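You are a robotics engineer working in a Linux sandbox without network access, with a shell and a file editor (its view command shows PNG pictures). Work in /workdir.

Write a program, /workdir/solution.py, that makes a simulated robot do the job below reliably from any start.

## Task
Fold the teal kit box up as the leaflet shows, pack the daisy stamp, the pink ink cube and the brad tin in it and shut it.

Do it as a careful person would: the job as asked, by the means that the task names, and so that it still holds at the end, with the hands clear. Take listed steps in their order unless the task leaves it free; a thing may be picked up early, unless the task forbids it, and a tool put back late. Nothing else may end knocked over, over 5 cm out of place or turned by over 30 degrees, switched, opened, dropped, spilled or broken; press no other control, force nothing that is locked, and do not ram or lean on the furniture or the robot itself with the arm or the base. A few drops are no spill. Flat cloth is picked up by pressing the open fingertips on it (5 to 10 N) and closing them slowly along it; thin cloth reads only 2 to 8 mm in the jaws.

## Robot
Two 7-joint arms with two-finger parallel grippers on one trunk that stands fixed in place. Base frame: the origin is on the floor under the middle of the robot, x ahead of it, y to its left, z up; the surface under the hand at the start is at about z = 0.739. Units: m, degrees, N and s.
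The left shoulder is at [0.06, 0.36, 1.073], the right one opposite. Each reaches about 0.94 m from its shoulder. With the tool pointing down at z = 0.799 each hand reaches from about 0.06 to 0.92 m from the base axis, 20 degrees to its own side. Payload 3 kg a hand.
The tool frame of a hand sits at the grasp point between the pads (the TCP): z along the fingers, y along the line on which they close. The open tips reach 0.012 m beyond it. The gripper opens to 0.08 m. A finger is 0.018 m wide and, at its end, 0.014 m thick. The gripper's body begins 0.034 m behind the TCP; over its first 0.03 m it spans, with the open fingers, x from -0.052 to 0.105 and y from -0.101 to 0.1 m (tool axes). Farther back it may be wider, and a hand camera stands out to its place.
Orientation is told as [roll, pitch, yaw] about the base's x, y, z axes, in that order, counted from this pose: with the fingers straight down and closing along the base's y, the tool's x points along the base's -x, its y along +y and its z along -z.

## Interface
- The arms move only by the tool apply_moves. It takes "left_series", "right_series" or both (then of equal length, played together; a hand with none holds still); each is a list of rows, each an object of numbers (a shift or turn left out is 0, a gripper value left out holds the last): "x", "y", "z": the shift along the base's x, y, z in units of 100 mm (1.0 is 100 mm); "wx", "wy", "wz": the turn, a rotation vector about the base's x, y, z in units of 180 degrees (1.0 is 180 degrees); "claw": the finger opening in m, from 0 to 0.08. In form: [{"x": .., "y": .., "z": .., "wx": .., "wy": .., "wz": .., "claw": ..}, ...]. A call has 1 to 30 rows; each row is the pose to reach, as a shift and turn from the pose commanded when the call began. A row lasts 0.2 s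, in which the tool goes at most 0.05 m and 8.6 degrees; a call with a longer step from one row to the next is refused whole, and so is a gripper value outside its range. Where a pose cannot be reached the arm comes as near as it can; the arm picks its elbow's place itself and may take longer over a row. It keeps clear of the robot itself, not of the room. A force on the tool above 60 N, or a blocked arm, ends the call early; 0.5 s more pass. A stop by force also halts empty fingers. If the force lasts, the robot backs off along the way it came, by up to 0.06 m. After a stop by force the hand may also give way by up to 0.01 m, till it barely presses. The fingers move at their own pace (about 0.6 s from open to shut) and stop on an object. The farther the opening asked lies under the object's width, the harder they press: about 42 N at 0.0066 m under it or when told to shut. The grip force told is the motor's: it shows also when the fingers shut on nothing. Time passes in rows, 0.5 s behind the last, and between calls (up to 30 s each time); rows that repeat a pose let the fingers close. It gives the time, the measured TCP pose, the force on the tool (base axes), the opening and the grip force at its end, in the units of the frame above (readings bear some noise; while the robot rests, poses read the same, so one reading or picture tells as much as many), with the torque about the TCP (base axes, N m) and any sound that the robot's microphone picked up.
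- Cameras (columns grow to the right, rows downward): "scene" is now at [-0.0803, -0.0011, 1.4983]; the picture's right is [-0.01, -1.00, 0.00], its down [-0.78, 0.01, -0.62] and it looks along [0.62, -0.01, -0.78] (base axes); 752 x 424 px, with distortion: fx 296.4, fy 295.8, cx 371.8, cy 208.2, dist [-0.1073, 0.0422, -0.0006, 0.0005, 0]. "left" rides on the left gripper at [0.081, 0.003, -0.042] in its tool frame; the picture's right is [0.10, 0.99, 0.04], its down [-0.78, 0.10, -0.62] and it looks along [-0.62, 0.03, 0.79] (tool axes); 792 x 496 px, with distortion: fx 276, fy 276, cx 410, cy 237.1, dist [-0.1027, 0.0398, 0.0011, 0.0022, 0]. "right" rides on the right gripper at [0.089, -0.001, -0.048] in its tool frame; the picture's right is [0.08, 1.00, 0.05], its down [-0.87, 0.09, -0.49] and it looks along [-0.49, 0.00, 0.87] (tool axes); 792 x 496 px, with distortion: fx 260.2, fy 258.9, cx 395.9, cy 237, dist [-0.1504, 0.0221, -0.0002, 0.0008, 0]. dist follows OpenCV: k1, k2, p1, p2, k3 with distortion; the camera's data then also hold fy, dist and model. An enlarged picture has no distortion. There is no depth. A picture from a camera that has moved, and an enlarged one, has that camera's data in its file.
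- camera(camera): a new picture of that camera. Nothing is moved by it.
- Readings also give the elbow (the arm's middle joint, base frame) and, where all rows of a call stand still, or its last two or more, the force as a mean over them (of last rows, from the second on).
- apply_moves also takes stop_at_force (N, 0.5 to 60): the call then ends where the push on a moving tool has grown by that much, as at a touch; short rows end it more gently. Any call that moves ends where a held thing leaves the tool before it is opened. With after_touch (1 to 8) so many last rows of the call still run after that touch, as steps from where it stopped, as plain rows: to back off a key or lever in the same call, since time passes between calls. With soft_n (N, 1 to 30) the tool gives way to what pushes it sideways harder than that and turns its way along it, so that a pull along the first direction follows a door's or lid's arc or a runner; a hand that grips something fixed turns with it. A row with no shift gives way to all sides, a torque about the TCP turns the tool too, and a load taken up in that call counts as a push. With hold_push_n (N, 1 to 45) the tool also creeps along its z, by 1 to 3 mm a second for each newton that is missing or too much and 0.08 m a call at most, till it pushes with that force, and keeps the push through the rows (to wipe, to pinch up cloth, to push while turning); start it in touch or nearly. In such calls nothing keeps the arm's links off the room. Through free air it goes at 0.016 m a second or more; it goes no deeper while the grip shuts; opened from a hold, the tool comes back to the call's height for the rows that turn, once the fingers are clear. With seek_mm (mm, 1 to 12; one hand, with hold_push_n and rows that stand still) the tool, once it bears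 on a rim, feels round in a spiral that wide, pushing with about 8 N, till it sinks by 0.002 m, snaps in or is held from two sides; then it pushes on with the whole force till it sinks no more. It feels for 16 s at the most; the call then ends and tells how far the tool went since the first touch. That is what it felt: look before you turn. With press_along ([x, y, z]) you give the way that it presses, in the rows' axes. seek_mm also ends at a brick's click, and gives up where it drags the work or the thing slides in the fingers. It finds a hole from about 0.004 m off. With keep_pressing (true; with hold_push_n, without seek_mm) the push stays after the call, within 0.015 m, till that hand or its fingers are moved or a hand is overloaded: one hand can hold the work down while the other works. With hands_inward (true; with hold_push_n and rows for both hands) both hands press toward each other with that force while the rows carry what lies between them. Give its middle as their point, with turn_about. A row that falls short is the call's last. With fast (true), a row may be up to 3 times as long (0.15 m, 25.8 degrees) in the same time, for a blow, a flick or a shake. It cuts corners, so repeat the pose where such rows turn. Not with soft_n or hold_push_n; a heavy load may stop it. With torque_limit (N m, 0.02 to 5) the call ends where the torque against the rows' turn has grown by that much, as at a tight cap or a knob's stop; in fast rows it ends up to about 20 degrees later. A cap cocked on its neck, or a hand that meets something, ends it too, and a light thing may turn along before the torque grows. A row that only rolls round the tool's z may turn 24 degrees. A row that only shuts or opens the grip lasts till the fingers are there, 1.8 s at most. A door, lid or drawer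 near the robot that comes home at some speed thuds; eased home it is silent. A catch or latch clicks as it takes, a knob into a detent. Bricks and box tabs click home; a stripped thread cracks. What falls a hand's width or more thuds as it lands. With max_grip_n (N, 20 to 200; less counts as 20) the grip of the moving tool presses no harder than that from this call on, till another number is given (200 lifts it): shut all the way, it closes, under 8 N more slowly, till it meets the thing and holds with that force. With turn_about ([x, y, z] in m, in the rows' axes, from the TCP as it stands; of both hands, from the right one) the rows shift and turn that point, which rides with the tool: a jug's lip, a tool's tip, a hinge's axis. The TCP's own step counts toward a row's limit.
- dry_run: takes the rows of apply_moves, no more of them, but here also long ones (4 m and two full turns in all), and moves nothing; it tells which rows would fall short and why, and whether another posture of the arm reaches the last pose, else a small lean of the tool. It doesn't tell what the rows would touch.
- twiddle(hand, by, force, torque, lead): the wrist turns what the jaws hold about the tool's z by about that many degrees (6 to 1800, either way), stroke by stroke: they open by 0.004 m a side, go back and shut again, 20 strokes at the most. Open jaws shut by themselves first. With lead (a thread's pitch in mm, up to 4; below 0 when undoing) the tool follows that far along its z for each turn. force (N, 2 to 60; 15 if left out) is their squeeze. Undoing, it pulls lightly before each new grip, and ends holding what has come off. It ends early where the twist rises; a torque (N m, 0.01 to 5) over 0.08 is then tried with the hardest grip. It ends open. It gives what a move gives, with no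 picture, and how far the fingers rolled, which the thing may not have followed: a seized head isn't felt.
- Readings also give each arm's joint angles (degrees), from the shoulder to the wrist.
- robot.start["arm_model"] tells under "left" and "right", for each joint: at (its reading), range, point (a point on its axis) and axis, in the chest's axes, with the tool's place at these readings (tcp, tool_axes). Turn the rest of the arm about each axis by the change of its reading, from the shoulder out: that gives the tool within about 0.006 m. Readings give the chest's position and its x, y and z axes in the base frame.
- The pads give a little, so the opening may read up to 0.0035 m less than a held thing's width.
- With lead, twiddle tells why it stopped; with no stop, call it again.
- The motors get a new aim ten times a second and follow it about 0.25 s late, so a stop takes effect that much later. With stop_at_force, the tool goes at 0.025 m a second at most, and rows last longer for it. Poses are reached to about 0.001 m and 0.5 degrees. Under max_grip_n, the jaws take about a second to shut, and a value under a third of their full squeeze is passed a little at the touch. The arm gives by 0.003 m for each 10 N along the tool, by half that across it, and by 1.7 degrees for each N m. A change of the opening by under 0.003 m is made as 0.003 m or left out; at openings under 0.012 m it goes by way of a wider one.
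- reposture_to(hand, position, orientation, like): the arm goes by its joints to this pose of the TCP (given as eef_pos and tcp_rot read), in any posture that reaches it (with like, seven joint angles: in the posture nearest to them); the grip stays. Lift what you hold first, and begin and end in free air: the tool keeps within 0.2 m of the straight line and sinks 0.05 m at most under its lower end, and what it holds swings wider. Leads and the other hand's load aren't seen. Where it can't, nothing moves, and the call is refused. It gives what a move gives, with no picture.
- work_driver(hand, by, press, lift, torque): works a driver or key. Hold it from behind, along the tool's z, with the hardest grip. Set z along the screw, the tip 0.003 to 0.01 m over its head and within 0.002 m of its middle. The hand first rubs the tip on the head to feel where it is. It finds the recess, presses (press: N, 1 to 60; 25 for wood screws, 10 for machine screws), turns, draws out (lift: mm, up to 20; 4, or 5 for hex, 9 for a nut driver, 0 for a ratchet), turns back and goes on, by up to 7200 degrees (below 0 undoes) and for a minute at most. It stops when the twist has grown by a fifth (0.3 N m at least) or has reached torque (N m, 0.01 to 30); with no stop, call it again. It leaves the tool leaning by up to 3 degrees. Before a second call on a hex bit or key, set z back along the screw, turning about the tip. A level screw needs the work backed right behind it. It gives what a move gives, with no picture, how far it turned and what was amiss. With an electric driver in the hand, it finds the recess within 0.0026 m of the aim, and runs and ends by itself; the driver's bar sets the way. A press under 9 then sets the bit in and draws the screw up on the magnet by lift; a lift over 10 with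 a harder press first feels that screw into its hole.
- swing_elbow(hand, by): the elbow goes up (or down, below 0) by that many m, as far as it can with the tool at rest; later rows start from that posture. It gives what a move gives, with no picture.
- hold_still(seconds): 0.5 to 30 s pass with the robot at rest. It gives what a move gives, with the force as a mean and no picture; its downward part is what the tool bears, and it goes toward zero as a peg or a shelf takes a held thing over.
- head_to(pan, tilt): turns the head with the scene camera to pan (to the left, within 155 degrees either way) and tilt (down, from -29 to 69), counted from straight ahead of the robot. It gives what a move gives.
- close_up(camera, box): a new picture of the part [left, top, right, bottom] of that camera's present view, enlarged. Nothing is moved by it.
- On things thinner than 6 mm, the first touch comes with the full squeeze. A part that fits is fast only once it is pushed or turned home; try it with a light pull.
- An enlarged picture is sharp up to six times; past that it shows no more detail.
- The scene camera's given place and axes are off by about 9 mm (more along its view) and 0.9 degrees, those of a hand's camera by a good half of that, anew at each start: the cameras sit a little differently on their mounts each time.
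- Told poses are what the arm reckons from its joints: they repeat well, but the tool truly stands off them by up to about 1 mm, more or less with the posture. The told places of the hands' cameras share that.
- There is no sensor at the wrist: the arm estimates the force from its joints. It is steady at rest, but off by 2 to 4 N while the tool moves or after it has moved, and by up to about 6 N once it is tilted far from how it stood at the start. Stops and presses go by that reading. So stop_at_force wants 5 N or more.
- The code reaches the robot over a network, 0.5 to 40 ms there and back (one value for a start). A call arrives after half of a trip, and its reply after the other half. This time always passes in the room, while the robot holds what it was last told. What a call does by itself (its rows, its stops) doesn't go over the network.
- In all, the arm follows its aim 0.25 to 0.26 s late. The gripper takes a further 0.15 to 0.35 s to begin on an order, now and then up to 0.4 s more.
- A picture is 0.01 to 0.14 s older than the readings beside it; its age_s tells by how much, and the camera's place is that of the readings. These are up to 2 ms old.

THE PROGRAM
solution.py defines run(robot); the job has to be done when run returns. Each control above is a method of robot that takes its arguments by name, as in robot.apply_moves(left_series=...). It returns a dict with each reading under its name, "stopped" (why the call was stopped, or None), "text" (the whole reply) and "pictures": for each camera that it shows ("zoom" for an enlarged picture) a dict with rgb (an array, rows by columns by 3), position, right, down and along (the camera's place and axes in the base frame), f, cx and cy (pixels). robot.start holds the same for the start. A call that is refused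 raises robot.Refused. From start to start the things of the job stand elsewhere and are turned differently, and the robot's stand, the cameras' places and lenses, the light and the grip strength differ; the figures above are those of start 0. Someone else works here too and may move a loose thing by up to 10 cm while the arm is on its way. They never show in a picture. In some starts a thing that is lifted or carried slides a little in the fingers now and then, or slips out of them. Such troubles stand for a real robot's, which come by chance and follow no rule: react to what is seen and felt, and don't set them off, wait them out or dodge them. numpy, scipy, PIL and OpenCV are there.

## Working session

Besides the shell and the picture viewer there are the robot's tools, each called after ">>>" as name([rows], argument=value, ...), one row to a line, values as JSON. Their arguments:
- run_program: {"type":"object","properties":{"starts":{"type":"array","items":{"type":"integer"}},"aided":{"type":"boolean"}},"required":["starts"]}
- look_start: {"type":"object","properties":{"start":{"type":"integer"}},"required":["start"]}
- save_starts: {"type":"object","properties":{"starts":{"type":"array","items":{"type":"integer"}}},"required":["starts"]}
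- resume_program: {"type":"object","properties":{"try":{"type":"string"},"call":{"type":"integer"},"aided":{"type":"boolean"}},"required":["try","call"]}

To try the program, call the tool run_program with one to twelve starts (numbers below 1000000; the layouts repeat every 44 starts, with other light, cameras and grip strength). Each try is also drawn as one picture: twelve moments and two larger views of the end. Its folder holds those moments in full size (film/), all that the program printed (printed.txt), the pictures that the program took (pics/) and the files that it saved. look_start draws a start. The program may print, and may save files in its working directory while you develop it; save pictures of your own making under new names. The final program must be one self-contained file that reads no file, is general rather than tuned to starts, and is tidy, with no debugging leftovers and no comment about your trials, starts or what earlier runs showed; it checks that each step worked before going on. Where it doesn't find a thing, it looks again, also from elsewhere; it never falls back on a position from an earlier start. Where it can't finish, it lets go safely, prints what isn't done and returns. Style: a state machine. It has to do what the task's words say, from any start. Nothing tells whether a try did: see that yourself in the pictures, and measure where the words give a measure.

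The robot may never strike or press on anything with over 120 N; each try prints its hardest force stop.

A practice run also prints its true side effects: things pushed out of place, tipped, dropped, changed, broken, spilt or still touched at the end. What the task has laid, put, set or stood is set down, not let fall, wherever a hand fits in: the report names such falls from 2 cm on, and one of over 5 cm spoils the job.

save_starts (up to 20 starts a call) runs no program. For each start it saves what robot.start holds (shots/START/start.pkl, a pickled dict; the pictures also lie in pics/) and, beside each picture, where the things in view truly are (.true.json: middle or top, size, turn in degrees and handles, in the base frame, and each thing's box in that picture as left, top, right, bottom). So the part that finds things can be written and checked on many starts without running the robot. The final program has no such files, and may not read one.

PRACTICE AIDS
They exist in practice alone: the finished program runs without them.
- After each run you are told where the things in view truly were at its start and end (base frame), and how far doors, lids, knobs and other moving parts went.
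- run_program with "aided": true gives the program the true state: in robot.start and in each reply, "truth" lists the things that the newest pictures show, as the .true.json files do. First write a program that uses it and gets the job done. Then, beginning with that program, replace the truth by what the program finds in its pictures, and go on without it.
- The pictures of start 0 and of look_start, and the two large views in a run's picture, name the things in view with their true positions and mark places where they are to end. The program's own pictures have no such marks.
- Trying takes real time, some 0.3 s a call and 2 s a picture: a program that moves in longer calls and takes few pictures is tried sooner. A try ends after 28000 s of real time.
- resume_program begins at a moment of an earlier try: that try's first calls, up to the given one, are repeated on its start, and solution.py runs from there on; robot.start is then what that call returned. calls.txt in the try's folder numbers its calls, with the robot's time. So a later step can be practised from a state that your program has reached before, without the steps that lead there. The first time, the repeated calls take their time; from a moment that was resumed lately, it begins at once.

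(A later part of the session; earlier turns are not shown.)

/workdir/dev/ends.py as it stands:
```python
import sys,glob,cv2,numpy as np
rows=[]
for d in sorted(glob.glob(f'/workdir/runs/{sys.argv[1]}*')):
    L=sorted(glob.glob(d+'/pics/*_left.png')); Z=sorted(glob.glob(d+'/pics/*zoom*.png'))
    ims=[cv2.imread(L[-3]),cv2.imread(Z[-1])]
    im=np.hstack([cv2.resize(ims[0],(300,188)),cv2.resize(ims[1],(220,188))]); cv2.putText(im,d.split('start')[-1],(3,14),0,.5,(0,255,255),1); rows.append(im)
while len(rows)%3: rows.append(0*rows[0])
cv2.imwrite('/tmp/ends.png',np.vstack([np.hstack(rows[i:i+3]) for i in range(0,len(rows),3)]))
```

>>> run_program(starts=[499925,391913,99405,301632,740231,173381,319507,558696,854908,338089,543176,802427])

```text
start 499925: the program ran to its end; ended at 1086 s after 582 calls; force stops 0; side effects: none; picture: runs/081_start499925/film.png
truly, at the start (base frame, m): teal kit box middle [0.428, -0.018, 0.732], turned -102.0 degrees; daisy stamp middle [0.324, 0.237, 0.746], turned 71.0 degrees; teal kit box inside top [0.43, -0.019, 0.734], turned -102.0 degrees; pink ink cube middle [0.397, 0.221, 0.746], turned 31.0 degrees; brad tin middle [0.479, 0.178, 0.746], turned 108.0 degrees; teal kit box lid middle [0.611, -0.058, 0.732], turned to 0.0 degrees (shut 90.0, open 0.0); teal kit box back wall middle [0.522, -0.039, 0.732], turned to -0.0 degrees (shut 90.0, open 0.0); teal kit box left lid wing middle [0.636, 0.039, 0.732], turned to 0.0 degrees (shut 90.0, open 0.0); teal kit box lid flap middle [0.696, -0.076, 0.732], turned to 0.0 degrees (shut 90.0, open 0.0); teal kit box left back ear middle [0.545, 0.07, 0.732], turned to 0.0 degrees (shut 90.0, open 0.0); teal kit box right lid wing middle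 [0.593, -0.157, 0.732], turned to 0.0 degrees (shut 90.0, open 0.0); teal kit box right back ear middle [0.498, -0.147, 0.732], turned to 0.0 degrees (shut 90.0, open 0.0); teal kit box left side middle [0.452, 0.09, 0.732], turned to -0.0 degrees (shut 90.0, open 0.0); teal kit box right side middle [0.405, -0.127, 0.732], turned to 0.0 degrees (shut 90.0, open 0.0); teal kit box front wall middle [0.334, 0.002, 0.732], turned to -0.0 degrees (shut 90.0, open 0.0); kit box leaflet middle [0.937, -0.045, 0.863], turned -83.0 degrees
truly, at the end (base frame, m): teal kit box middle [0.475, -0.061, 0.732], turned -180.0 degrees; kit goods board middle [0.398, 0.201, 0.734], turned 68.0 degrees; teal kit box back wall middle [0.476, -0.134, 0.757], turned to 87.4 degrees (shut 90.0, open 0.0); teal kit box lid middle [0.476, -0.068, 0.78], turned to 93.3 degrees (shut 90.0, open 0.0)
truly, parts that move: teal kit box lid turns from 90 (shut) to 0 (open) degrees: 0 at the start, -0.7 to 93.3 on the way, 93.3 at the end; teal kit box back wall turns from 90 (shut) to 0 (open) degrees: -0 at the start, -0.2 to 90.5 on the way, 87.4 at the end; teal kit box left lid wing turns from 90 (shut) to 0 (open) degrees: 0 at the start, 0 to 151.7 on the way, 88.8 at the end; teal kit box lid flap turns from 90 (shut) to 0 (open) degrees: 0 at the start, 0 to 102.1 on the way, 86.3 at the end; teal kit box left back ear turns from 90 (shut) to 0 (open) degrees: 0 at the start, -2.8 to 146 on the way, 89.4 at the end; teal kit box right lid wing turns from 90 (shut) to 0 (open) degrees: 0 at the start, 0 to 150.1 on the way, 88.2 at the end; teal kit box right back ear turns from 90 (shut) to 0 (open) degrees: 0 at the start, -2.8 to 147.7 on the way, 89.4 at the end; teal kit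 box left side turns from 90 (shut) to 0 (open) degrees: -0 at the start, -0 to 135.8 on the way, 89.4 at the end
The box is folded, packed and shut.

start 391913: the program ran to its end; ended at 1077 s after 586 calls; force stops 0; side effects: none; picture: runs/081_start391913/film.png
truly, at the start (base frame, m): teal kit box middle [0.531, -0.117, 0.743], turned 149.0 degrees; daisy stamp middle [0.389, 0.159, 0.757], turned -40.0 degrees; teal kit box inside top [0.53, -0.119, 0.744], turned 149.0 degrees; pink ink cube middle [0.487, 0.141, 0.756], turned -60.0 degrees; brad tin middle [0.548, 0.145, 0.756], turned 65.0 degrees; teal kit box left back ear middle [0.578, -0.256, 0.743], turned to 0.0 degrees (shut 90.0, open 0.0); teal kit box left side middle [0.626, -0.174, 0.743], turned to -0.0 degrees (shut 90.0, open 0.0); teal kit box back wall middle [0.482, -0.2, 0.743], turned to -0.0 degrees (shut 90.0, open 0.0); teal kit box left lid wing middle [0.52, -0.332, 0.743], turned to 0.0 degrees (shut 90.0, open 0.0); teal kit box lid middle [0.435, -0.278, 0.743], turned to 0.0 degrees (shut 90.0, open 0.0); teal kit box left front ear middle [0.676, -0.09, 0.743], turned to -0.0 degrees (shut 90.0, open 0.0); kit goods board middle [0.474, 0.158, 0.744], turned 89.0 degrees; teal kit box front wall middle [0.58, -0.034, 0.743], turned to -0.0 degrees (shut 90.0, open 0.0); teal kit box right back ear middle [0.387, -0.143, 0.743], turned to 0.0 degrees (shut 90.0, open 0.0); teal kit box right side middle [0.435, -0.061, 0.743], turned to 0.0 degrees (shut 90.0, open 0.0); teal kit box wall top middle [0.594, -0.01, 0.743], turned to -0.0 degrees (shut 90.0, open 0.0)
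truly, at the end (base frame, m): teal kit box middle [0.475, -0.104, 0.743], turned 180.0 degrees; teal kit box back wall middle [0.475, -0.177, 0.767], turned to 87.5 degrees (shut 90.0, open 0.0); kit goods board middle [0.474, 0.158, 0.744], turned 89.0 degrees; teal kit box lid middle [0.475, -0.111, 0.791], turned to 93.4 degrees (shut 90.0, open 0.0); teal kit box left lid wing middle [0.558, -0.109, 0.772], turned to 88.5 degrees (shut 90.0, open 0.0); teal kit box right lid wing middle [0.393, -0.109, 0.772], turned to 88.5 degrees (shut 90.0, open 0.0); teal kit box left side middle [0.562, -0.104, 0.767], turned to 89.6 degrees (shut 90.0, open 0.0); teal kit box right side middle [0.389, -0.104, 0.767], turned to 89.6 degrees (shut 90.0, open 0.0)
truly, parts that move: teal kit box left back ear turns from 90 (shut) to 0 (open) degrees: 0 at the start, -3.3 to 146.3 on the way, 89.4 at the end; teal kit box left side turns from 90 (shut) to 0 (open) degrees: -0 at the start, -0 to 136.1 on the way, 89.6 at the end; teal kit box back wall turns from 90 (shut) to 0 (open) degrees: -0 at the start, -1.6 to 90.5 on the way, 87.5 at the end; teal kit box left lid wing turns from 90 (shut) to 0 (open) degrees: 0 at the start, 0 to 150.3 on the way, 88.5 at the end; teal kit box lid turns from 90 (shut) to 0 (open) degrees: 0 at the start, -0.2 to 93.4 on the way, 93.4 at the end; teal kit box left front ear turns from 90 (shut) to 0 (open) degrees: -0 at the start, -3.3 to 147.6 on the way, 89.6 at the end; teal kit box front wall turns from 90 (shut) to 0 (open) degrees: -0 at the start, -1.2 to 90.6 on the way, 89.4 at the end; teal kit box right back ear turns from 90 (shut) to 0 (open) degrees: 0 at the start, -5.4 to 147 on the way, 89.4 at the end
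The box is folded, packed and shut.

start 99405: the program ran to its end; ended at 1139 s after 608 calls; force stops 0; side effects: none; picture: runs/081_start99405/film.png
truly, at the start (base frame, m): teal kit box middle [0.539, -0.224, 0.734], turned 132.0 degrees; daisy stamp middle [0.525, 0.204, 0.748], turned 70.0 degrees; teal kit box inside top [0.538, -0.225, 0.735], turned 132.0 degrees; pink ink cube middle [0.559, 0.135, 0.749], turned 106.0 degrees; brad tin middle [0.55, 0.072, 0.748], turned -51.0 degrees; kit goods board middle [0.545, 0.131, 0.735], turned 4.0 degrees; teal kit box left side middle [0.613, -0.307, 0.734], turned to -0.0 degrees (shut 90.0, open 0.0); teal kit box left back ear middle [0.542, -0.37, 0.734], turned to 0.0 degrees (shut 90.0, open 0.0); teal kit box back wall middle [0.467, -0.288, 0.734], turned to -0.0 degrees (shut 90.0, open 0.0); teal kit box left front ear middle [0.686, -0.242, 0.734], turned to -0.0 degrees (shut 90.0, open 0.0); teal kit box front wall middle [0.611, -0.16, 0.734], turned to -0.0 degrees (shut 90.0, open 0.0); teal kit box wall top middle [0.632, -0.141, 0.734], turned to -0.0 degrees (shut 90.0, open 0.0); teal kit box left lid wing middle [0.465, -0.426, 0.734], turned to 0.0 degrees (shut 90.0, open 0.0); teal kit box right front ear middle [0.538, -0.076, 0.734], turned to -0.0 degrees (shut 90.0, open 0.0); teal kit box lid middle [0.4, -0.349, 0.734], turned to 0.0 degrees (shut 90.0, open 0.0); teal kit box right side middle [0.465, -0.141, 0.734], turned to 0.0 degrees (shut 90.0, open 0.0)
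truly, at the end (base frame, m): teal kit box middle [0.477, -0.106, 0.734], turned -180.0 degrees; teal kit box back wall middle [0.478, -0.179, 0.759], turned to 87.4 degrees (shut 90.0, open 0.0); teal kit box lid middle [0.477, -0.113, 0.782], turned to 93.1 degrees (shut 90.0, open 0.0); kit goods board middle [0.545, 0.131, 0.735], turned 4.0 degrees; teal kit box left lid wing middle [0.56, -0.11, 0.764], turned to 89.5 degrees (shut 90.0, open 0.0); teal kit box right lid wing middle [0.395, -0.111, 0.764], turned to 88.4 degrees (shut 90.0, open 0.0); teal kit box left side middle [0.564, -0.105, 0.759], turned to 89.3 degrees (shut 90.0, open 0.0); teal kit box right side middle [0.391, -0.106, 0.759], turned to 89.3 degrees (shut 90.0, open 0.0)
truly, parts that move: teal kit box left side turns from 90 (shut) to 0 (open) degrees: -0 at the start, -0 to 135.8 on the way, 89.3 at the end; teal kit box left back ear turns from 90 (shut) to 0 (open) degrees: 0 at the start, -2.7 to 146.6 on the way, 89.4 at the end; teal kit box back wall turns from 90 (shut) to 0 (open) degrees: -0 at the start, -1.6 to 90.5 on the way, 87.4 at the end; teal kit box left front ear turns from 90 (shut) to 0 (open) degrees: -0 at the start, -2.8 to 147.8 on the way, 89.6 at the end; teal kit box front wall turns from 90 (shut) to 0 (open) degrees: -0 at the start, -1.1 to 90.6 on the way, 89.4 at the end; teal kit box wall top turns from 90 (shut) to 0 (open) degrees: -0 at the start, -0 to 97.8 on the way, 90.3 at the end; teal kit box left lid wing turns from 90 (shut) to 0 (open) degrees: 0 at the start, 0 to 152.1 on the way, 89.5 at the end; teal kit box right front ear turns from 90 (shut) to 0 (open) degrees: -0 at the start, -2.2 to 147.7 on the way, 89.6 at the end
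The box is folded, packed and shut.

start 301632: the program ran to its end; ended at 1108 s after 609 calls; force stops 0; side effects: none; picture: runs/081_start301632/film.png
truly, at the start (base frame, m): teal kit box middle [0.464, -0.176, 0.746], turned -70.0 degrees; daisy stamp middle [0.54, 0.079, 0.76], turned 107.0 degrees; teal kit box inside top [0.465, -0.175, 0.748], turned -70.0 degrees; pink ink cube middle [0.484, 0.022, 0.76], turned -5.0 degrees; brad tin middle [0.384, 0.046, 0.76], turned 76.0 degrees; teal kit box right back ear middle [0.592, -0.246, 0.746], turned to 0.0 degrees (shut 90.0, open 0.0); teal kit box right side middle [0.502, -0.28, 0.746], turned to -0.0 degrees (shut 90.0, open 0.0); teal kit box right lid wing middle [0.677, -0.204, 0.746], turned to 0.0 degrees (shut 90.0, open 0.0); kit goods board middle [0.479, 0.048, 0.748], turned -82.0 degrees; teal kit box left lid wing middle [0.607, -0.015, 0.746], turned to 0.0 degrees (shut 90.0, open 0.0); teal kit box right front ear middle [0.411, -0.314, 0.746], turned to -0.0 degrees (shut 90.0, open 0.0); teal kit box back wall middle [0.554, -0.142, 0.746], turned to -0.0 degrees (shut 90.0, open 0.0); teal kit box left back ear middle [0.515, -0.038, 0.746], turned to 0.0 degrees (shut 90.0, open 0.0); teal kit box lid middle [0.639, -0.11, 0.746], turned to -0.0 degrees (shut 90.0, open 0.0); teal kit box front wall middle [0.373, -0.209, 0.746], turned to -0.0 degrees (shut 90.0, open 0.0); teal kit box lid flap middle [0.72, -0.08, 0.746], turned to 0.0 degrees (shut 90.0, open 0.0)
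truly, at the end (base frame, m): teal kit box middle [0.476, -0.134, 0.746], turned -179.0 degrees; teal kit box back wall middle [0.477, -0.206, 0.771], turned to 87.4 degrees (shut 90.0, open 0.0); teal kit box lid middle [0.476, -0.141, 0.795], turned to 93.2 degrees (shut 90.0, open 0.0); teal kit box left lid wing middle [0.559, -0.137, 0.776], turned to 88.0 degrees (shut 90.0, open 0.0); teal kit box right lid wing middle [0.393, -0.139, 0.776], turned to 88.0 degrees (shut 90.0, open 0.0); teal kit box left side middle [0.563, -0.133, 0.771], turned to 89.3 degrees (shut 90.0, open 0.0); teal kit box right side middle [0.389, -0.134, 0.771], turned to 89.3 degrees (shut 90.0, open 0.0); teal kit box wall top middle [0.475, -0.065, 0.795], turned to 90.7 degrees (shut 90.0, open 0.0)
truly, parts that move: teal kit box right back ear turns from 90 (shut) to 0 (open) degrees: 0 at the start, -7 to 149.4 on the way, 89.4 at the end; teal kit box right side turns from 90 (shut) to 0 (open) degrees: -0 at the start, -0 to 137.9 on the way, 89.3 at the end; teal kit box right lid wing turns from 90 (shut) to 0 (open) degrees: 0 at the start, 0 to 149.5 on the way, 88 at the end; teal kit box left lid wing turns from 90 (shut) to 0 (open) degrees: 0 at the start, 0 to 149.5 on the way, 88 at the end; teal kit box right front ear turns from 90 (shut) to 0 (open) degrees: -0 at the start, -7 to 145.1 on the way, 89.6 at the end; teal kit box back wall turns from 90 (shut) to 0 (open) degrees: -0 at the start, -4.9 to 90.5 on the way, 87.4 at the end; teal kit box left back ear turns from 90 (shut) to 0 (open) degrees: 0 at the start, -1.7 to 147.2 on the way, 89.4 at the end; teal kit box lid turns from 90 (shut) to 0 (open) degrees: -0 at the start, -0.8 to 93.2 on the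 way, 93.2 at the end
The box is folded, packed and shut.

start 740231: the program ran to its end; ended at 1069 s after 570 calls; force stops 0; side effects: none; picture: runs/081_start740231/film.png
truly, at the start (base frame, m): teal kit box middle [0.412, -0.114, 0.749], turned -124.0 degrees; daisy stamp middle [0.454, 0.125, 0.764], turned 22.0 degrees; teal kit box inside top [0.413, -0.114, 0.751], turned -124.0 degrees; pink ink cube middle [0.373, 0.157, 0.763], turned -26.0 degrees; brad tin middle [0.311, 0.155, 0.762], turned -52.0 degrees; teal kit box lid middle [0.567, -0.218, 0.749], turned to 0.0 degrees (shut 90.0, open 0.0); teal kit box right lid wing middle [0.514, -0.303, 0.749], turned to 0.0 degrees (shut 90.0, open 0.0); teal kit box back wall middle [0.492, -0.167, 0.749], turned to -0.0 degrees (shut 90.0, open 0.0); teal kit box lid flap middle [0.639, -0.266, 0.749], turned to 0.0 degrees (shut 90.0, open 0.0); teal kit box right back ear middle [0.429, -0.259, 0.749], turned to 0.0 degrees (shut 90.0, open 0.0); teal kit box left lid wing middle [0.626, -0.136, 0.749], turned to 0.0 degrees (shut 90.0, open 0.0); teal kit box left back ear middle [0.553, -0.075, 0.749], turned to 0.0 degrees (shut 90.0, open 0.0); teal kit box right side middle [0.35, -0.206, 0.749], turned to 0.0 degrees (shut 90.0, open 0.0); kit goods board middle [0.372, 0.147, 0.751], turned -99.0 degrees; teal kit box left side middle [0.474, -0.021, 0.749], turned to -0.0 degrees (shut 90.0, open 0.0); teal kit box left front ear middle [0.393, 0.033, 0.749], turned to -0.0 degrees (shut 90.0, open 0.0)
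truly, at the end (base frame, m): teal kit box middle [0.474, -0.075, 0.749], turned 180.0 degrees; teal kit box back wall middle [0.474, -0.148, 0.774], turned to 87.4 degrees (shut 90.0, open 0.0); kit goods board middle [0.372, 0.147, 0.751], turned -99.0 degrees; teal kit box lid middle [0.474, -0.082, 0.798], turned to 93.0 degrees (shut 90.0, open 0.0)
truly, parts that move: teal kit box lid turns from 90 (shut) to 0 (open) degrees: 0 at the start, -0.7 to 93 on the way, 93 at the end; teal kit box right lid wing turns from 90 (shut) to 0 (open) degrees: 0 at the start, 0 to 150.4 on the way, 88.3 at the end; teal kit box back wall turns from 90 (shut) to 0 (open) degrees: -0 at the start, -2.6 to 90.5 on the way, 87.4 at the end; teal kit box lid flap turns from 90 (shut) to 0 (open) degrees: 0 at the start, 0 to 105.4 on the way, 86.7 at the end; teal kit box right back ear turns from 90 (shut) to 0 (open) degrees: 0 at the start, -5.8 to 146 on the way, 89.4 at the end; teal kit box left lid wing turns from 90 (shut) to 0 (open) degrees: 0 at the start, 0 to 150.7 on the way, 88.4 at the end; teal kit box left back ear turns from 90 (shut) to 0 (open) degrees: 0 at the start, -4.2 to 147 on the way, 89.4 at the end; teal kit box right side turns from 90 (shut) to 0 (open) degrees: 0 at the start, 0 to 137.4 on the way, 89.3 at the end
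The box is folded, packed and shut.

start 173381: the program ran to its end; ended at 1130 s after 604 calls; force stops 0; side effects: none; picture: runs/081_start173381/film.png
truly, at the start (base frame, m): teal kit box middle [0.561, -0.183, 0.749], turned 88.0 degrees; daisy stamp middle [0.457, 0.049, 0.763], turned 155.0 degrees; teal kit box inside top [0.559, -0.182, 0.75], turned 88.0 degrees; pink ink cube middle [0.487, 0.179, 0.763], turned -38.0 degrees; brad tin middle [0.467, 0.103, 0.763], turned -8.0 degrees; teal kit box left front ear middle [0.653, -0.298, 0.749], turned to -0.0 degrees (shut 90.0, open 0.0); teal kit box left side middle [0.556, -0.294, 0.749], turned to -0.0 degrees (shut 90.0, open 0.0); teal kit box front wall middle [0.657, -0.187, 0.749], turned to -0.0 degrees (shut 90.0, open 0.0); teal kit box wall top middle [0.685, -0.188, 0.749], turned to -0.0 degrees (shut 90.0, open 0.0); teal kit box inner wall middle [0.712, -0.189, 0.749], turned to -0.0 degrees (shut 90.0, open 0.0); teal kit box left back ear middle [0.46, -0.289, 0.749], turned to 0.0 degrees (shut 90.0, open 0.0); kit goods board middle [0.468, 0.12, 0.75], turned 176.0 degrees; teal kit box back wall middle [0.464, -0.178, 0.749], turned to -0.0 degrees (shut 90.0, open 0.0); teal kit box right front ear middle [0.663, -0.076, 0.749], turned to -0.0 degrees (shut 90.0, open 0.0); kit box leaflet middle [0.933, -0.247, 0.88], turned -91.0 degrees; teal kit box right side middle [0.565, -0.071, 0.749], turned to 0.0 degrees (shut 90.0, open 0.0)
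truly, at the end (base frame, m): teal kit box middle [0.478, -0.134, 0.749], turned -180.0 degrees; teal kit box back wall middle [0.478, -0.207, 0.773], turned to 87.4 degrees (shut 90.0, open 0.0); teal kit box lid middle [0.478, -0.141, 0.797], turned to 93.3 degrees (shut 90.0, open 0.0); teal kit box left lid wing middle [0.56, -0.139, 0.778], turned to 88.4 degrees (shut 90.0, open 0.0); teal kit box right lid wing middle [0.395, -0.139, 0.778], turned to 88.5 degrees (shut 90.0, open 0.0); teal kit box left side middle [0.564, -0.134, 0.773], turned to 89.4 degrees (shut 90.0, open 0.0); teal kit box right side middle [0.391, -0.134, 0.773], turned to 89.4 degrees (shut 90.0, open 0.0); kit goods board middle [0.468, 0.12, 0.75], turned 176.0 degrees; teal kit box wall top middle [0.477, -0.066, 0.798], turned to 90.9 degrees (shut 90.0, open 0.0)
truly, parts that move: teal kit box left front ear turns from 90 (shut) to 0 (open) degrees: -0 at the start, -2.6 to 147 on the way, 89.6 at the end; teal kit box left side turns from 90 (shut) to 0 (open) degrees: -0 at the start, -0 to 135.7 on the way, 89.4 at the end; teal kit box front wall turns from 90 (shut) to 0 (open) degrees: -0 at the start, -1.2 to 90.6 on the way, 89.4 at the end; teal kit box wall top turns from 90 (shut) to 0 (open) degrees: -0 at the start, -0 to 98.1 on the way, 90.9 at the end; teal kit box inner wall turns from 90 (shut) to 0 (open) degrees: -0 at the start, -1.8 to 107.5 on the way, 88.2 at the end; teal kit box left back ear turns from 90 (shut) to 0 (open) degrees: 0 at the start, -2.6 to 146.3 on the way, 89.4 at the end; teal kit box back wall turns from 90 (shut) to 0 (open) degrees: -0 at the start, -1.7 to 90.5 on the way, 87.4 at the end; teal kit box right front ear turns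 from 90 (shut) to 0 (open) degrees: -0 at the start, -4.7 to 146.5 on the way, 89.6 at the end
The box is folded, packed and shut.

start 319507: the program ran to its end; ended at 1145 s after 604 calls; force stops 0; side effects: none; picture: runs/081_start319507/film.png
truly, at the start (base frame, m): teal kit box middle [0.552, -0.218, 0.747], turned 148.0 degrees; daisy stamp middle [0.462, 0.007, 0.761], turned -42.0 degrees; teal kit box inside top [0.551, -0.219, 0.748], turned 148.0 degrees; pink ink cube middle [0.421, 0.066, 0.761], turned -37.0 degrees; brad tin middle [0.359, 0.089, 0.761], turned -108.0 degrees; teal kit box lid middle [0.454, -0.378, 0.747], turned to 0.0 degrees (shut 90.0, open 0.0); teal kit box left lid wing middle [0.538, -0.433, 0.747], turned to 0.0 degrees (shut 90.0, open 0.0); kit goods board middle [0.424, 0.047, 0.748], turned -127.0 degrees; teal kit box back wall middle [0.502, -0.3, 0.747], turned to -0.0 degrees (shut 90.0, open 0.0); teal kit box left back ear middle [0.597, -0.358, 0.747], turned to 0.0 degrees (shut 90.0, open 0.0); teal kit box lid flap middle [0.409, -0.451, 0.747], turned to 0.0 degrees (shut 90.0, open 0.0); teal kit box right front ear middle [0.509, -0.077, 0.747], turned to -0.0 degrees (shut 90.0, open 0.0); teal kit box inner wall middle [0.632, -0.089, 0.747], turned to -0.0 degrees (shut 90.0, open 0.0); teal kit box right lid wing middle [0.367, -0.327, 0.747], turned to 0.0 degrees (shut 90.0, open 0.0); teal kit box left side middle [0.647, -0.276, 0.747], turned to -0.0 degrees (shut 90.0, open 0.0); teal kit box right back ear middle [0.408, -0.241, 0.747], turned to 0.0 degrees (shut 90.0, open 0.0)
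truly, at the end (base frame, m): teal kit box middle [0.462, -0.181, 0.747], turned 180.0 degrees; teal kit box back wall middle [0.461, -0.253, 0.772], turned to 87.4 degrees (shut 90.0, open 0.0); teal kit box lid middle [0.461, -0.188, 0.795], turned to 93.2 degrees (shut 90.0, open 0.0); teal kit box left lid wing middle [0.544, -0.186, 0.777], turned to 88.3 degrees (shut 90.0, open 0.0); teal kit box left side middle [0.548, -0.181, 0.772], turned to 89.3 degrees (shut 90.0, open 0.0); teal kit box right lid wing middle [0.379, -0.184, 0.777], turned to 88.2 degrees (shut 90.0, open 0.0); teal kit box right side middle [0.375, -0.18, 0.772], turned to 89.3 degrees (shut 90.0, open 0.0); teal kit box wall top middle [0.462, -0.112, 0.796], turned to 89.0 degrees (shut 90.0, open 0.0); teal kit box lid flap middle [0.462, -0.12, 0.774], turned to 86.4 degrees (shut 90.0, open 0.0); teal kit box inner wall middle [0.462, -0.116, 0.772], turned to 90.1 degrees (shut 90.0, open 0.0); teal kit box front wall middle [0.462, -0.109, 0.772], turned to 89.4 degrees (shut 90.0, open 0.0); teal kit box right front ear middle [0.405, -0.112, 0.772], turned to 89.6 degrees (shut 90.0, open 0.0)
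truly, parts that move: teal kit box lid turns from 90 (shut) to 0 (open) degrees: 0 at the start, 0 to 93.2 on the way, 93.2 at the end; teal kit box left lid wing turns from 90 (shut) to 0 (open) degrees: 0 at the start, 0 to 150.9 on the way, 88.3 at the end; teal kit box back wall turns from 90 (shut) to 0 (open) degrees: -0 at the start, -0.1 to 90.5 on the way, 87.4 at the end; teal kit box left back ear turns from 90 (shut) to 0 (open) degrees: 0 at the start, -3 to 146.1 on the way, 89.4 at the end; teal kit box lid flap turns from 90 (shut) to 0 (open) degrees: 0 at the start, 0 to 104 on the way, 86.4 at the end; teal kit box right front ear turns from 90 (shut) to 0 (open) degrees: -0 at the start, -4.2 to 147.1 on the way, 89.6 at the end; teal kit box inner wall turns from 90 (shut) to 0 (open) degrees: -0 at the start, -1.6 to 108 on the way, 90.1 at the end; teal kit box right lid wing turns from 90 (shut) to 0 (open) degrees: 0 at the start, 0 to 150 on the way, 88.2 at the end
The box is folded, packed and shut.

start 558696: the program ran to its end; ended at 1212 s after 634 calls; force stops 0; side effects: none; picture: runs/081_start558696/film.png
truly, at the start (base frame, m): teal kit box middle [0.455, -0.224, 0.737], turned 171.0 degrees; daisy stamp middle [0.558, 0.027, 0.751], turned -110.0 degrees; teal kit box inside top [0.454, -0.225, 0.738], turned 171.0 degrees; pink ink cube middle [0.488, 0.036, 0.751], turned -86.0 degrees; brad tin middle [0.387, 0.086, 0.75], turned -87.0 degrees; kit goods board middle [0.475, 0.04, 0.738], turned -115.0 degrees; teal kit box left back ear middle [0.549, -0.336, 0.737], turned to 0.0 degrees (shut 90.0, open 0.0); teal kit box left lid wing middle [0.524, -0.427, 0.737], turned to 0.0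 degrees (shut 90.0, open 0.0); teal kit box left side middle [0.564, -0.241, 0.737], turned to -0.0 degrees (shut 90.0, open 0.0); teal kit box back wall middle [0.439, -0.319, 0.737], turned to -0.0 degrees (shut 90.0, open 0.0); teal kit box lid middle [0.425, -0.408, 0.737], turned to 0.0 degrees (shut 90.0, open 0.0); teal kit box inner wall middle [0.479, -0.074, 0.737], turned to -0.0 degrees (shut 90.0, open 0.0); teal kit box left front ear middle [0.58, -0.145, 0.737], turned to -0.0 degrees (shut 90.0, open 0.0); teal kit box wall top middle [0.474, -0.101, 0.737], turned to -0.0 degrees (shut 90.0, open 0.0); teal kit box lid flap middle [0.411, -0.494, 0.737], turned to 0.0 degrees (shut 90.0, open 0.0); teal kit box front wall middle [0.47, -0.128, 0.737], turned to -0.0 degrees (shut 90.0, open 0.0)
truly, at the end (base frame, m): teal kit box middle [0.462, -0.149, 0.737], turned -180.0 degrees; teal kit box back wall middle [0.462, -0.222, 0.762], turned to 87.4 degrees (shut 90.0, open 0.0); teal kit box lid middle [0.462, -0.156, 0.785], turned to 93.0 degrees (shut 90.0, open 0.0); teal kit box left lid wing middle [0.544, -0.153, 0.767], turned to 88.7 degrees (shut 90.0, open 0.0); teal kit box right lid wing middle [0.379, -0.154, 0.767], turned to 88.3 degrees (shut 90.0, open 0.0); teal kit box left side middle [0.549, -0.148, 0.762], turned to 89.3 degrees (shut 90.0, open 0.0); teal kit box right side middle [0.375, -0.149, 0.762], turned to 89.3 degrees (shut 90.0, open 0.0); teal kit box wall top middle [0.461, -0.08, 0.786], turned to 90.7 degrees (shut 90.0, open 0.0); teal kit box lid flap middle [0.462, -0.089, 0.765], turned to 86.6 degrees (shut 90.0, open 0.0); teal kit box inner wall middle [0.461, -0.084, 0.762], turned to 88.4 degrees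 (shut 90.0, open 0.0)
truly, parts that move: teal kit box left back ear turns from 90 (shut) to 0 (open) degrees: 0 at the start, -2.7 to 147.5 on the way, 89.4 at the end; teal kit box left lid wing turns from 90 (shut) to 0 (open) degrees: 0 at the start, 0 to 151.6 on the way, 88.7 at the end; teal kit box left side turns from 90 (shut) to 0 (open) degrees: -0 at the start, -0 to 135.8 on the way, 89.3 at the end; teal kit box back wall turns from 90 (shut) to 0 (open) degrees: -0 at the start, -5.1 to 90.5 on the way, 87.4 at the end; teal kit box lid turns from 90 (shut) to 0 (open) degrees: 0 at the start, 0 to 93 on the way, 93 at the end; teal kit box inner wall turns from 90 (shut) to 0 (open) degrees: -0 at the start, -1.5 to 107.3 on the way, 88.4 at the end; teal kit box left front ear turns from 90 (shut) to 0 (open) degrees: -0 at the start, -2.7 to 145.8 on the way, 89.6 at the end; teal kit box wall top turns from 90 (shut) to 0 (open) degrees: -0 at the start, -0 to 97.1 on the way, 90.7 at the end
The box is folded, packed and shut.

start 854908: the program ran to its end; ended at 1084 s after 585 calls; force stops 0; side effects: none; picture: runs/081_start854908/film.png
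truly, at the start (base frame, m): teal kit box middle [0.611, -0.184, 0.739], turned -89.0 degrees; daisy stamp middle [0.652, 0.063, 0.753], turned -42.0 degrees; teal kit box inside top [0.613, -0.184, 0.74], turned -89.0 degrees; pink ink cube middle [0.704, 0.126, 0.752], turned -145.0 degrees; brad tin middle [0.793, 0.167, 0.753], turned 104.0 degrees; teal kit box right side middle [0.613, -0.295, 0.739], turned to -0.0 degrees (shut 90.0, open 0.0); teal kit box front wall middle [0.515, -0.186, 0.739], turned to -0.0 degrees (shut 90.0, open 0.0); teal kit box right front ear middle [0.516, -0.297, 0.739], turned to -0.0 degrees (shut 90.0, open 0.0); teal kit box wall top middle [0.487, -0.186, 0.739], turned to -0.0 degrees (shut 90.0, open 0.0); teal kit box inner wall middle [0.459, -0.187, 0.739], turned to -0.0 degrees (shut 90.0, open 0.0); teal kit box back wall middle [0.707, -0.182, 0.739], turned to -0.0 degrees (shut 90.0, open 0.0); teal kit box right back ear middle [0.709, -0.293, 0.739], turned to 0.0 degrees (shut 90.0, open 0.0); teal kit box left side middle [0.609, -0.073, 0.739], turned to -0.0 degrees (shut 90.0, open 0.0); teal kit box left front ear middle [0.512, -0.075, 0.739], turned to -0.0 degrees (shut 90.0, open 0.0); teal kit box left back ear middle [0.705, -0.072, 0.739], turned to 0.0 degrees (shut 90.0, open 0.0); teal kit box lid middle [0.798, -0.181, 0.739], turned to 0.0 degrees (shut 90.0, open 0.0)
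truly, at the end (base frame, m): teal kit box middle [0.552, -0.076, 0.739], turned -180.0 degrees; teal kit box back wall middle [0.552, -0.148, 0.763], turned to 87.4 degrees (shut 90.0, open 0.0); teal kit box lid middle [0.552, -0.083, 0.787], turned to 93.2 degrees (shut 90.0, open 0.0); teal kit box right lid wing middle [0.469, -0.08, 0.768], turned to 88.2 degrees (shut 90.0, open 0.0)
truly, parts that move: teal kit box right side turns from 90 (shut) to 0 (open) degrees: -0 at the start, -0 to 136.5 on the way, 89.3 at the end; teal kit box front wall turns from 90 (shut) to 0 (open) degrees: -0 at the start, -1.2 to 90.6 on the way, 89.4 at the end; teal kit box right front ear turns from 90 (shut) to 0 (open) degrees: -0 at the start, -4.2 to 149.6 on the way, 89.6 at the end; teal kit box wall top turns from 90 (shut) to 0 (open) degrees: -0 at the start, -0 to 88.7 on the way, 87.7 at the end; teal kit box inner wall turns from 90 (shut) to 0 (open) degrees: -0 at the start, -1.8 to 108.5 on the way, 91.5 at the end; teal kit box back wall turns from 90 (shut) to 0 (open) degrees: -0 at the start, -6.7 to 90.5 on the way, 87.4 at the end; teal kit box right back ear turns from 90 (shut) to 0 (open) degrees: 0 at the start, -4.2 to 147 on the way, 89.4 at the end; teal kit box left side turns from 90 (shut) to 0 (open) degrees: -0 at the start, -0 to 136 on the way, 89.3 at the end
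Setback in the state act: the brad tin is not under the hand
The box is folded, packed and shut.

start 338089: the program ran to its end; ended at 1177 s after 600 calls; force stops 0; side effects: none; picture: runs/081_start338089/film.png
truly, at the start (base frame, m): teal kit box middle [0.39, -0.068, 0.733], turned -150.0 degrees; daisy stamp middle [0.455, 0.311, 0.747], turned -142.0 degrees; teal kit box inside top [0.39, -0.07, 0.734], turned -150.0 degrees; pink ink cube middle [0.412, 0.213, 0.747], turned -125.0 degrees; brad tin middle [0.379, 0.168, 0.746], turned -96.0 degrees; teal kit box left lid wing middle [0.571, -0.184, 0.733], turned to 0.0 degrees (shut 90.0, open 0.0); teal kit box left back ear middle [0.533, -0.097, 0.733], turned to 0.0 degrees (shut 90.0, open 0.0); teal kit box left side middle [0.486, -0.013, 0.733], turned to 0.0 degrees (shut 90.0, open 0.0); teal kit box lid middle [0.482, -0.231, 0.733], turned to 0.0 degrees (shut 90.0, open 0.0); teal kit box back wall middle [0.437, -0.152, 0.733], turned to -0.0 degrees (shut 90.0, open 0.0); kit box leaflet middle [0.886, -0.165, 0.864], turned -100.0 degrees; teal kit box lid flap middle [0.525, -0.306, 0.733], turned to 0.0 degrees (shut 90.0, open 0.0); kit goods board middle [0.427, 0.239, 0.734], turned -39.0 degrees; teal kit box left front ear middle [0.438, 0.071, 0.733], turned to -0.0 degrees (shut 90.0, open 0.0); teal kit box right lid wing middle [0.396, -0.283, 0.733], turned to 0.0 degrees (shut 90.0, open 0.0); teal kit box right back ear middle [0.34, -0.206, 0.733], turned to 0.0 degrees (shut 90.0, open 0.0)
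truly, at the end (base frame, m): teal kit box middle [0.476, -0.077, 0.733], turned -180.0 degrees; kit goods board middle [0.427, 0.238, 0.734], turned -39.0 degrees; teal kit box back wall middle [0.476, -0.149, 0.757], turned to 87.4 degrees (shut 90.0, open 0.0); teal kit box right back ear middle [0.417, -0.145, 0.757], turned to 89.4 degrees (shut 90.0, open 0.0); teal kit box lid middle [0.476, -0.084, 0.781], turned to 93.3 degrees (shut 90.0, open 0.0)
truly, parts that move: teal kit box left lid wing turns from 90 (shut) to 0 (open) degrees: 0 at the start, 0 to 149.8 on the way, 88 at the end; teal kit box left back ear turns from 90 (shut) to 0 (open) degrees: 0 at the start, -3.9 to 149.6 on the way, 89.4 at the end; teal kit box left side turns from 90 (shut) to 0 (open) degrees: 0 at the start, 0 to 136.4 on the way, 89.4 at the end; teal kit box lid turns from 90 (shut) to 0 (open) degrees: 0 at the start, -0.3 to 93.3 on the way, 93.3 at the end; teal kit box back wall turns from 90 (shut) to 0 (open) degrees: -0 at the start, -1.5 to 90.5 on the way, 87.4 at the end; teal kit box lid flap turns from 90 (shut) to 0 (open) degrees: 0 at the start, 0 to 105.2 on the way, 86.3 at the end; teal kit box left front ear turns from 90 (shut) to 0 (open) degrees: -0 at the start, -3.9 to 145.8 on the way, 89.6 at the end; teal kit box right lid wing turns from 90 (shut) to 0 (open) degrees: 0 at the start, 0 to 149.9 on the way, 88 at the end
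Setback in the state act: the daisy stamp slipped out of the fingers
The box is folded, packed and shut.

start 543176: the program ran to its end; ended at 1101 s after 594 calls; force stops 0; side effects: none; picture: runs/081_start543176/film.png
truly, at the start (base frame, m): teal kit box middle [0.479, -0.109, 0.735], turned -55.0 degrees; daisy stamp middle [0.49, 0.146, 0.749], turned 159.0 degrees; teal kit box inside top [0.48, -0.108, 0.736], turned -55.0 degrees; pink ink cube middle [0.39, 0.143, 0.749], turned -103.0 degrees; brad tin middle [0.331, 0.181, 0.749], turned 9.0 degrees; teal kit box right side middle [0.543, -0.2, 0.735], turned to 0.0 degrees (shut 90.0, open 0.0); teal kit box right back ear middle [0.621, -0.145, 0.735], turned to 0.0 degrees (shut 90.0, open 0.0); teal kit box right front ear middle [0.463, -0.256, 0.735], turned to -0.0 degrees (shut 90.0, open 0.0); kit goods board middle [0.413, 0.156, 0.736], turned -106.0 degrees; teal kit box back wall middle [0.558, -0.054, 0.735], turned to -0.0 degrees (shut 90.0, open 0.0); teal kit box right lid wing middle [0.692, -0.082, 0.735], turned to 0.0 degrees (shut 90.0, open 0.0); teal kit box front wall middle [0.4, -0.164, 0.735], turned to -0.0 degrees (shut 90.0, open 0.0); teal kit box left lid wing middle [0.577, 0.083, 0.735], turned to 0.0 degrees (shut 90.0, open 0.0); teal kit box wall top middle [0.377, -0.18, 0.735], turned to -0.0 degrees (shut 90.0, open 0.0); teal kit box inner wall middle [0.355, -0.196, 0.735], turned to -0.0 degrees (shut 90.0, open 0.0); teal kit box lid middle [0.632, -0.001, 0.735], turned to 0.0 degrees (shut 90.0, open 0.0)
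truly, at the end (base frame, m): teal kit box middle [0.475, -0.075, 0.735], turned -180.0 degrees; teal kit box back wall middle [0.476, -0.147, 0.759], turned to 87.4 degrees (shut 90.0, open 0.0); kit goods board middle [0.413, 0.156, 0.736], turned -106.0 degrees; teal kit box lid middle [0.475, -0.082, 0.783], turned to 92.9 degrees (shut 90.0, open 0.0)
truly, parts that move: teal kit box right side turns from 90 (shut) to 0 (open) degrees: 0 at the start, 0 to 136.6 on the way, 89.3 at the end; teal kit box right back ear turns from 90 (shut) to 0 (open) degrees: 0 at the start, -4.4 to 146.7 on the way, 89.4 at the end; teal kit box right front ear turns from 90 (shut) to 0 (open) degrees: -0 at the start, -4.4 to 146.2 on the way, 89.6 at the end; teal kit box back wall turns from 90 (shut) to 0 (open) degrees: -0 at the start, -0.1 to 90.5 on the way, 87.4 at the end; teal kit box right lid wing turns from 90 (shut) to 0 (open) degrees: 0 at the start, 0 to 148.9 on the way, 87.9 at the end; teal kit box front wall turns from 90 (shut) to 0 (open) degrees: -0 at the start, -1.2 to 90.6 on the way, 89.4 at the end; teal kit box left lid wing turns from 90 (shut) to 0 (open) degrees: 0 at the start, 0 to 150.7 on the way, 88.4 at the end; teal kit box wall top turns from 90 (shut) to 0 (open) degrees: -0 at the start, -0 to 98.4 on the way, 91.4 at the end
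Setback in the state act: the daisy stamp slipped out of the fingers
The box is folded, packed and shut.

start 802427: the program ran to its end; ended at 1060 s after 570 calls; force stops 0; side effects: none; picture: runs/081_start802427/film.png
truly, at the start (base frame, m): teal kit box middle [0.497, -0.142, 0.739], turned -130.0 degrees; daisy stamp middle [0.649, 0.086, 0.753], turned -5.0 degrees; teal kit box inside top [0.498, -0.143, 0.74], turned -130.0 degrees; pink ink cube middle [0.612, 0.147, 0.752], turned -93.0 degrees; brad tin middle [0.591, 0.225, 0.753], turned -178.0 degrees; teal kit box back wall middle [0.57, -0.204, 0.739], turned to -0.0 degrees (shut 90.0, open 0.0); teal kit box lid middle [0.639, -0.263, 0.739], turned to 0.0 degrees (shut 90.0, open 0.0); teal kit box right back ear middle [0.498, -0.289, 0.739], turned to 0.0 degrees (shut 90.0, open 0.0); teal kit box right lid wing middle [0.577, -0.342, 0.739], turned to 0.0 degrees (shut 90.0, open 0.0); teal kit box left lid wing middle [0.707, -0.189, 0.739], turned to 0.0 degrees (shut 90.0, open 0.0); teal kit box left back ear middle [0.642, -0.12, 0.739], turned to 0.0 degrees (shut 90.0, open 0.0); teal kit box lid flap middle [0.705, -0.319, 0.739], turned to 0.0 degrees (shut 90.0, open 0.0); kit goods board middle [0.608, 0.142, 0.74], turned -157.0 degrees; teal kit box right side middle [0.425, -0.227, 0.739], turned to 0.0 degrees (shut 90.0, open 0.0); teal kit box left side middle [0.569, -0.057, 0.739], turned to -0.0 degrees (shut 90.0, open 0.0); teal kit box front wall middle [0.423, -0.08, 0.739], turned to -0.0 degrees (shut 90.0, open 0.0)
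truly, at the end (base frame, m): teal kit box middle [0.475, -0.09, 0.739], turned -180.0 degrees; teal kit box back wall middle [0.476, -0.163, 0.763], turned to 87.4 degrees (shut 90.0, open 0.0); teal kit box lid middle [0.476, -0.098, 0.787], turned to 92.9 degrees (shut 90.0, open 0.0); kit goods board middle [0.608, 0.142, 0.74], turned -157.0 degrees; teal kit box left lid wing middle [0.558, -0.094, 0.769], turned to 88.0 degrees (shut 90.0, open 0.0); teal kit box right lid wing middle [0.393, -0.095, 0.769], turned to 87.9 degrees (shut 90.0, open 0.0); teal kit box left side middle [0.562, -0.09, 0.763], turned to 89.5 degrees (shut 90.0, open 0.0); teal kit box right side middle [0.389, -0.091, 0.763], turned to 89.5 degrees (shut 90.0, open 0.0)
truly, parts that move: teal kit box back wall turns from 90 (shut) to 0 (open) degrees: -0 at the start, -2.1 to 90.5 on the way, 87.4 at the end; teal kit box lid turns from 90 (shut) to 0 (open) degrees: 0 at the start, -0.2 to 92.9 on the way, 92.9 at the end; teal kit box right back ear turns from 90 (shut) to 0 (open) degrees: 0 at the start, -5.8 to 146.1 on the way, 89.4 at the end; teal kit box right lid wing turns from 90 (shut) to 0 (open) degrees: 0 at the start, 0 to 150 on the way, 87.9 at the end; teal kit box left lid wing turns from 90 (shut) to 0 (open) degrees: 0 at the start, 0 to 150.3 on the way, 88 at the end; teal kit box left back ear turns from 90 (shut) to 0 (open) degrees: 0 at the start, -2.9 to 147.8 on the way, 89.4 at the end; teal kit box lid flap turns from 90 (shut) to 0 (open) degrees: 0 at the start, 0 to 103.8 on the way, 86.8 at the end; teal kit box right side turns from 90 (shut) to 0 (open) degrees: 0 at the start, 0 to 137.3 on the way, 89.5 at the end
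The box is folded, packed and shut.
```

```bash
cd /workdir; python3 dev/ends.py 081
cat > /tmp/s.py <<'E'
import glob,cv2,numpy as np
rows=[]
for s in (854908,338089,543176):
    d=f'/workdir/runs/081_start{s}'
    L=sorted(glob.glob(d+'/pics/*_left.png'))[-16:-2]
    ims=[]
    for f in L:
        im=cv2.resize(cv2.imread(f),(264,165)); cv2.putText(im,f'{s} '+f.split('/')[-1][:3],(3,14),0,.45,(0,255,255),1); ims.append(im)
    rows+= [np.hstack(ims[:7]),np.hstack(ims[7:])]
cv2.imwrite('/tmp/setb.png',np.vstack(rows))
E
python3 /tmp/s.py
```

```text
(no output)
```

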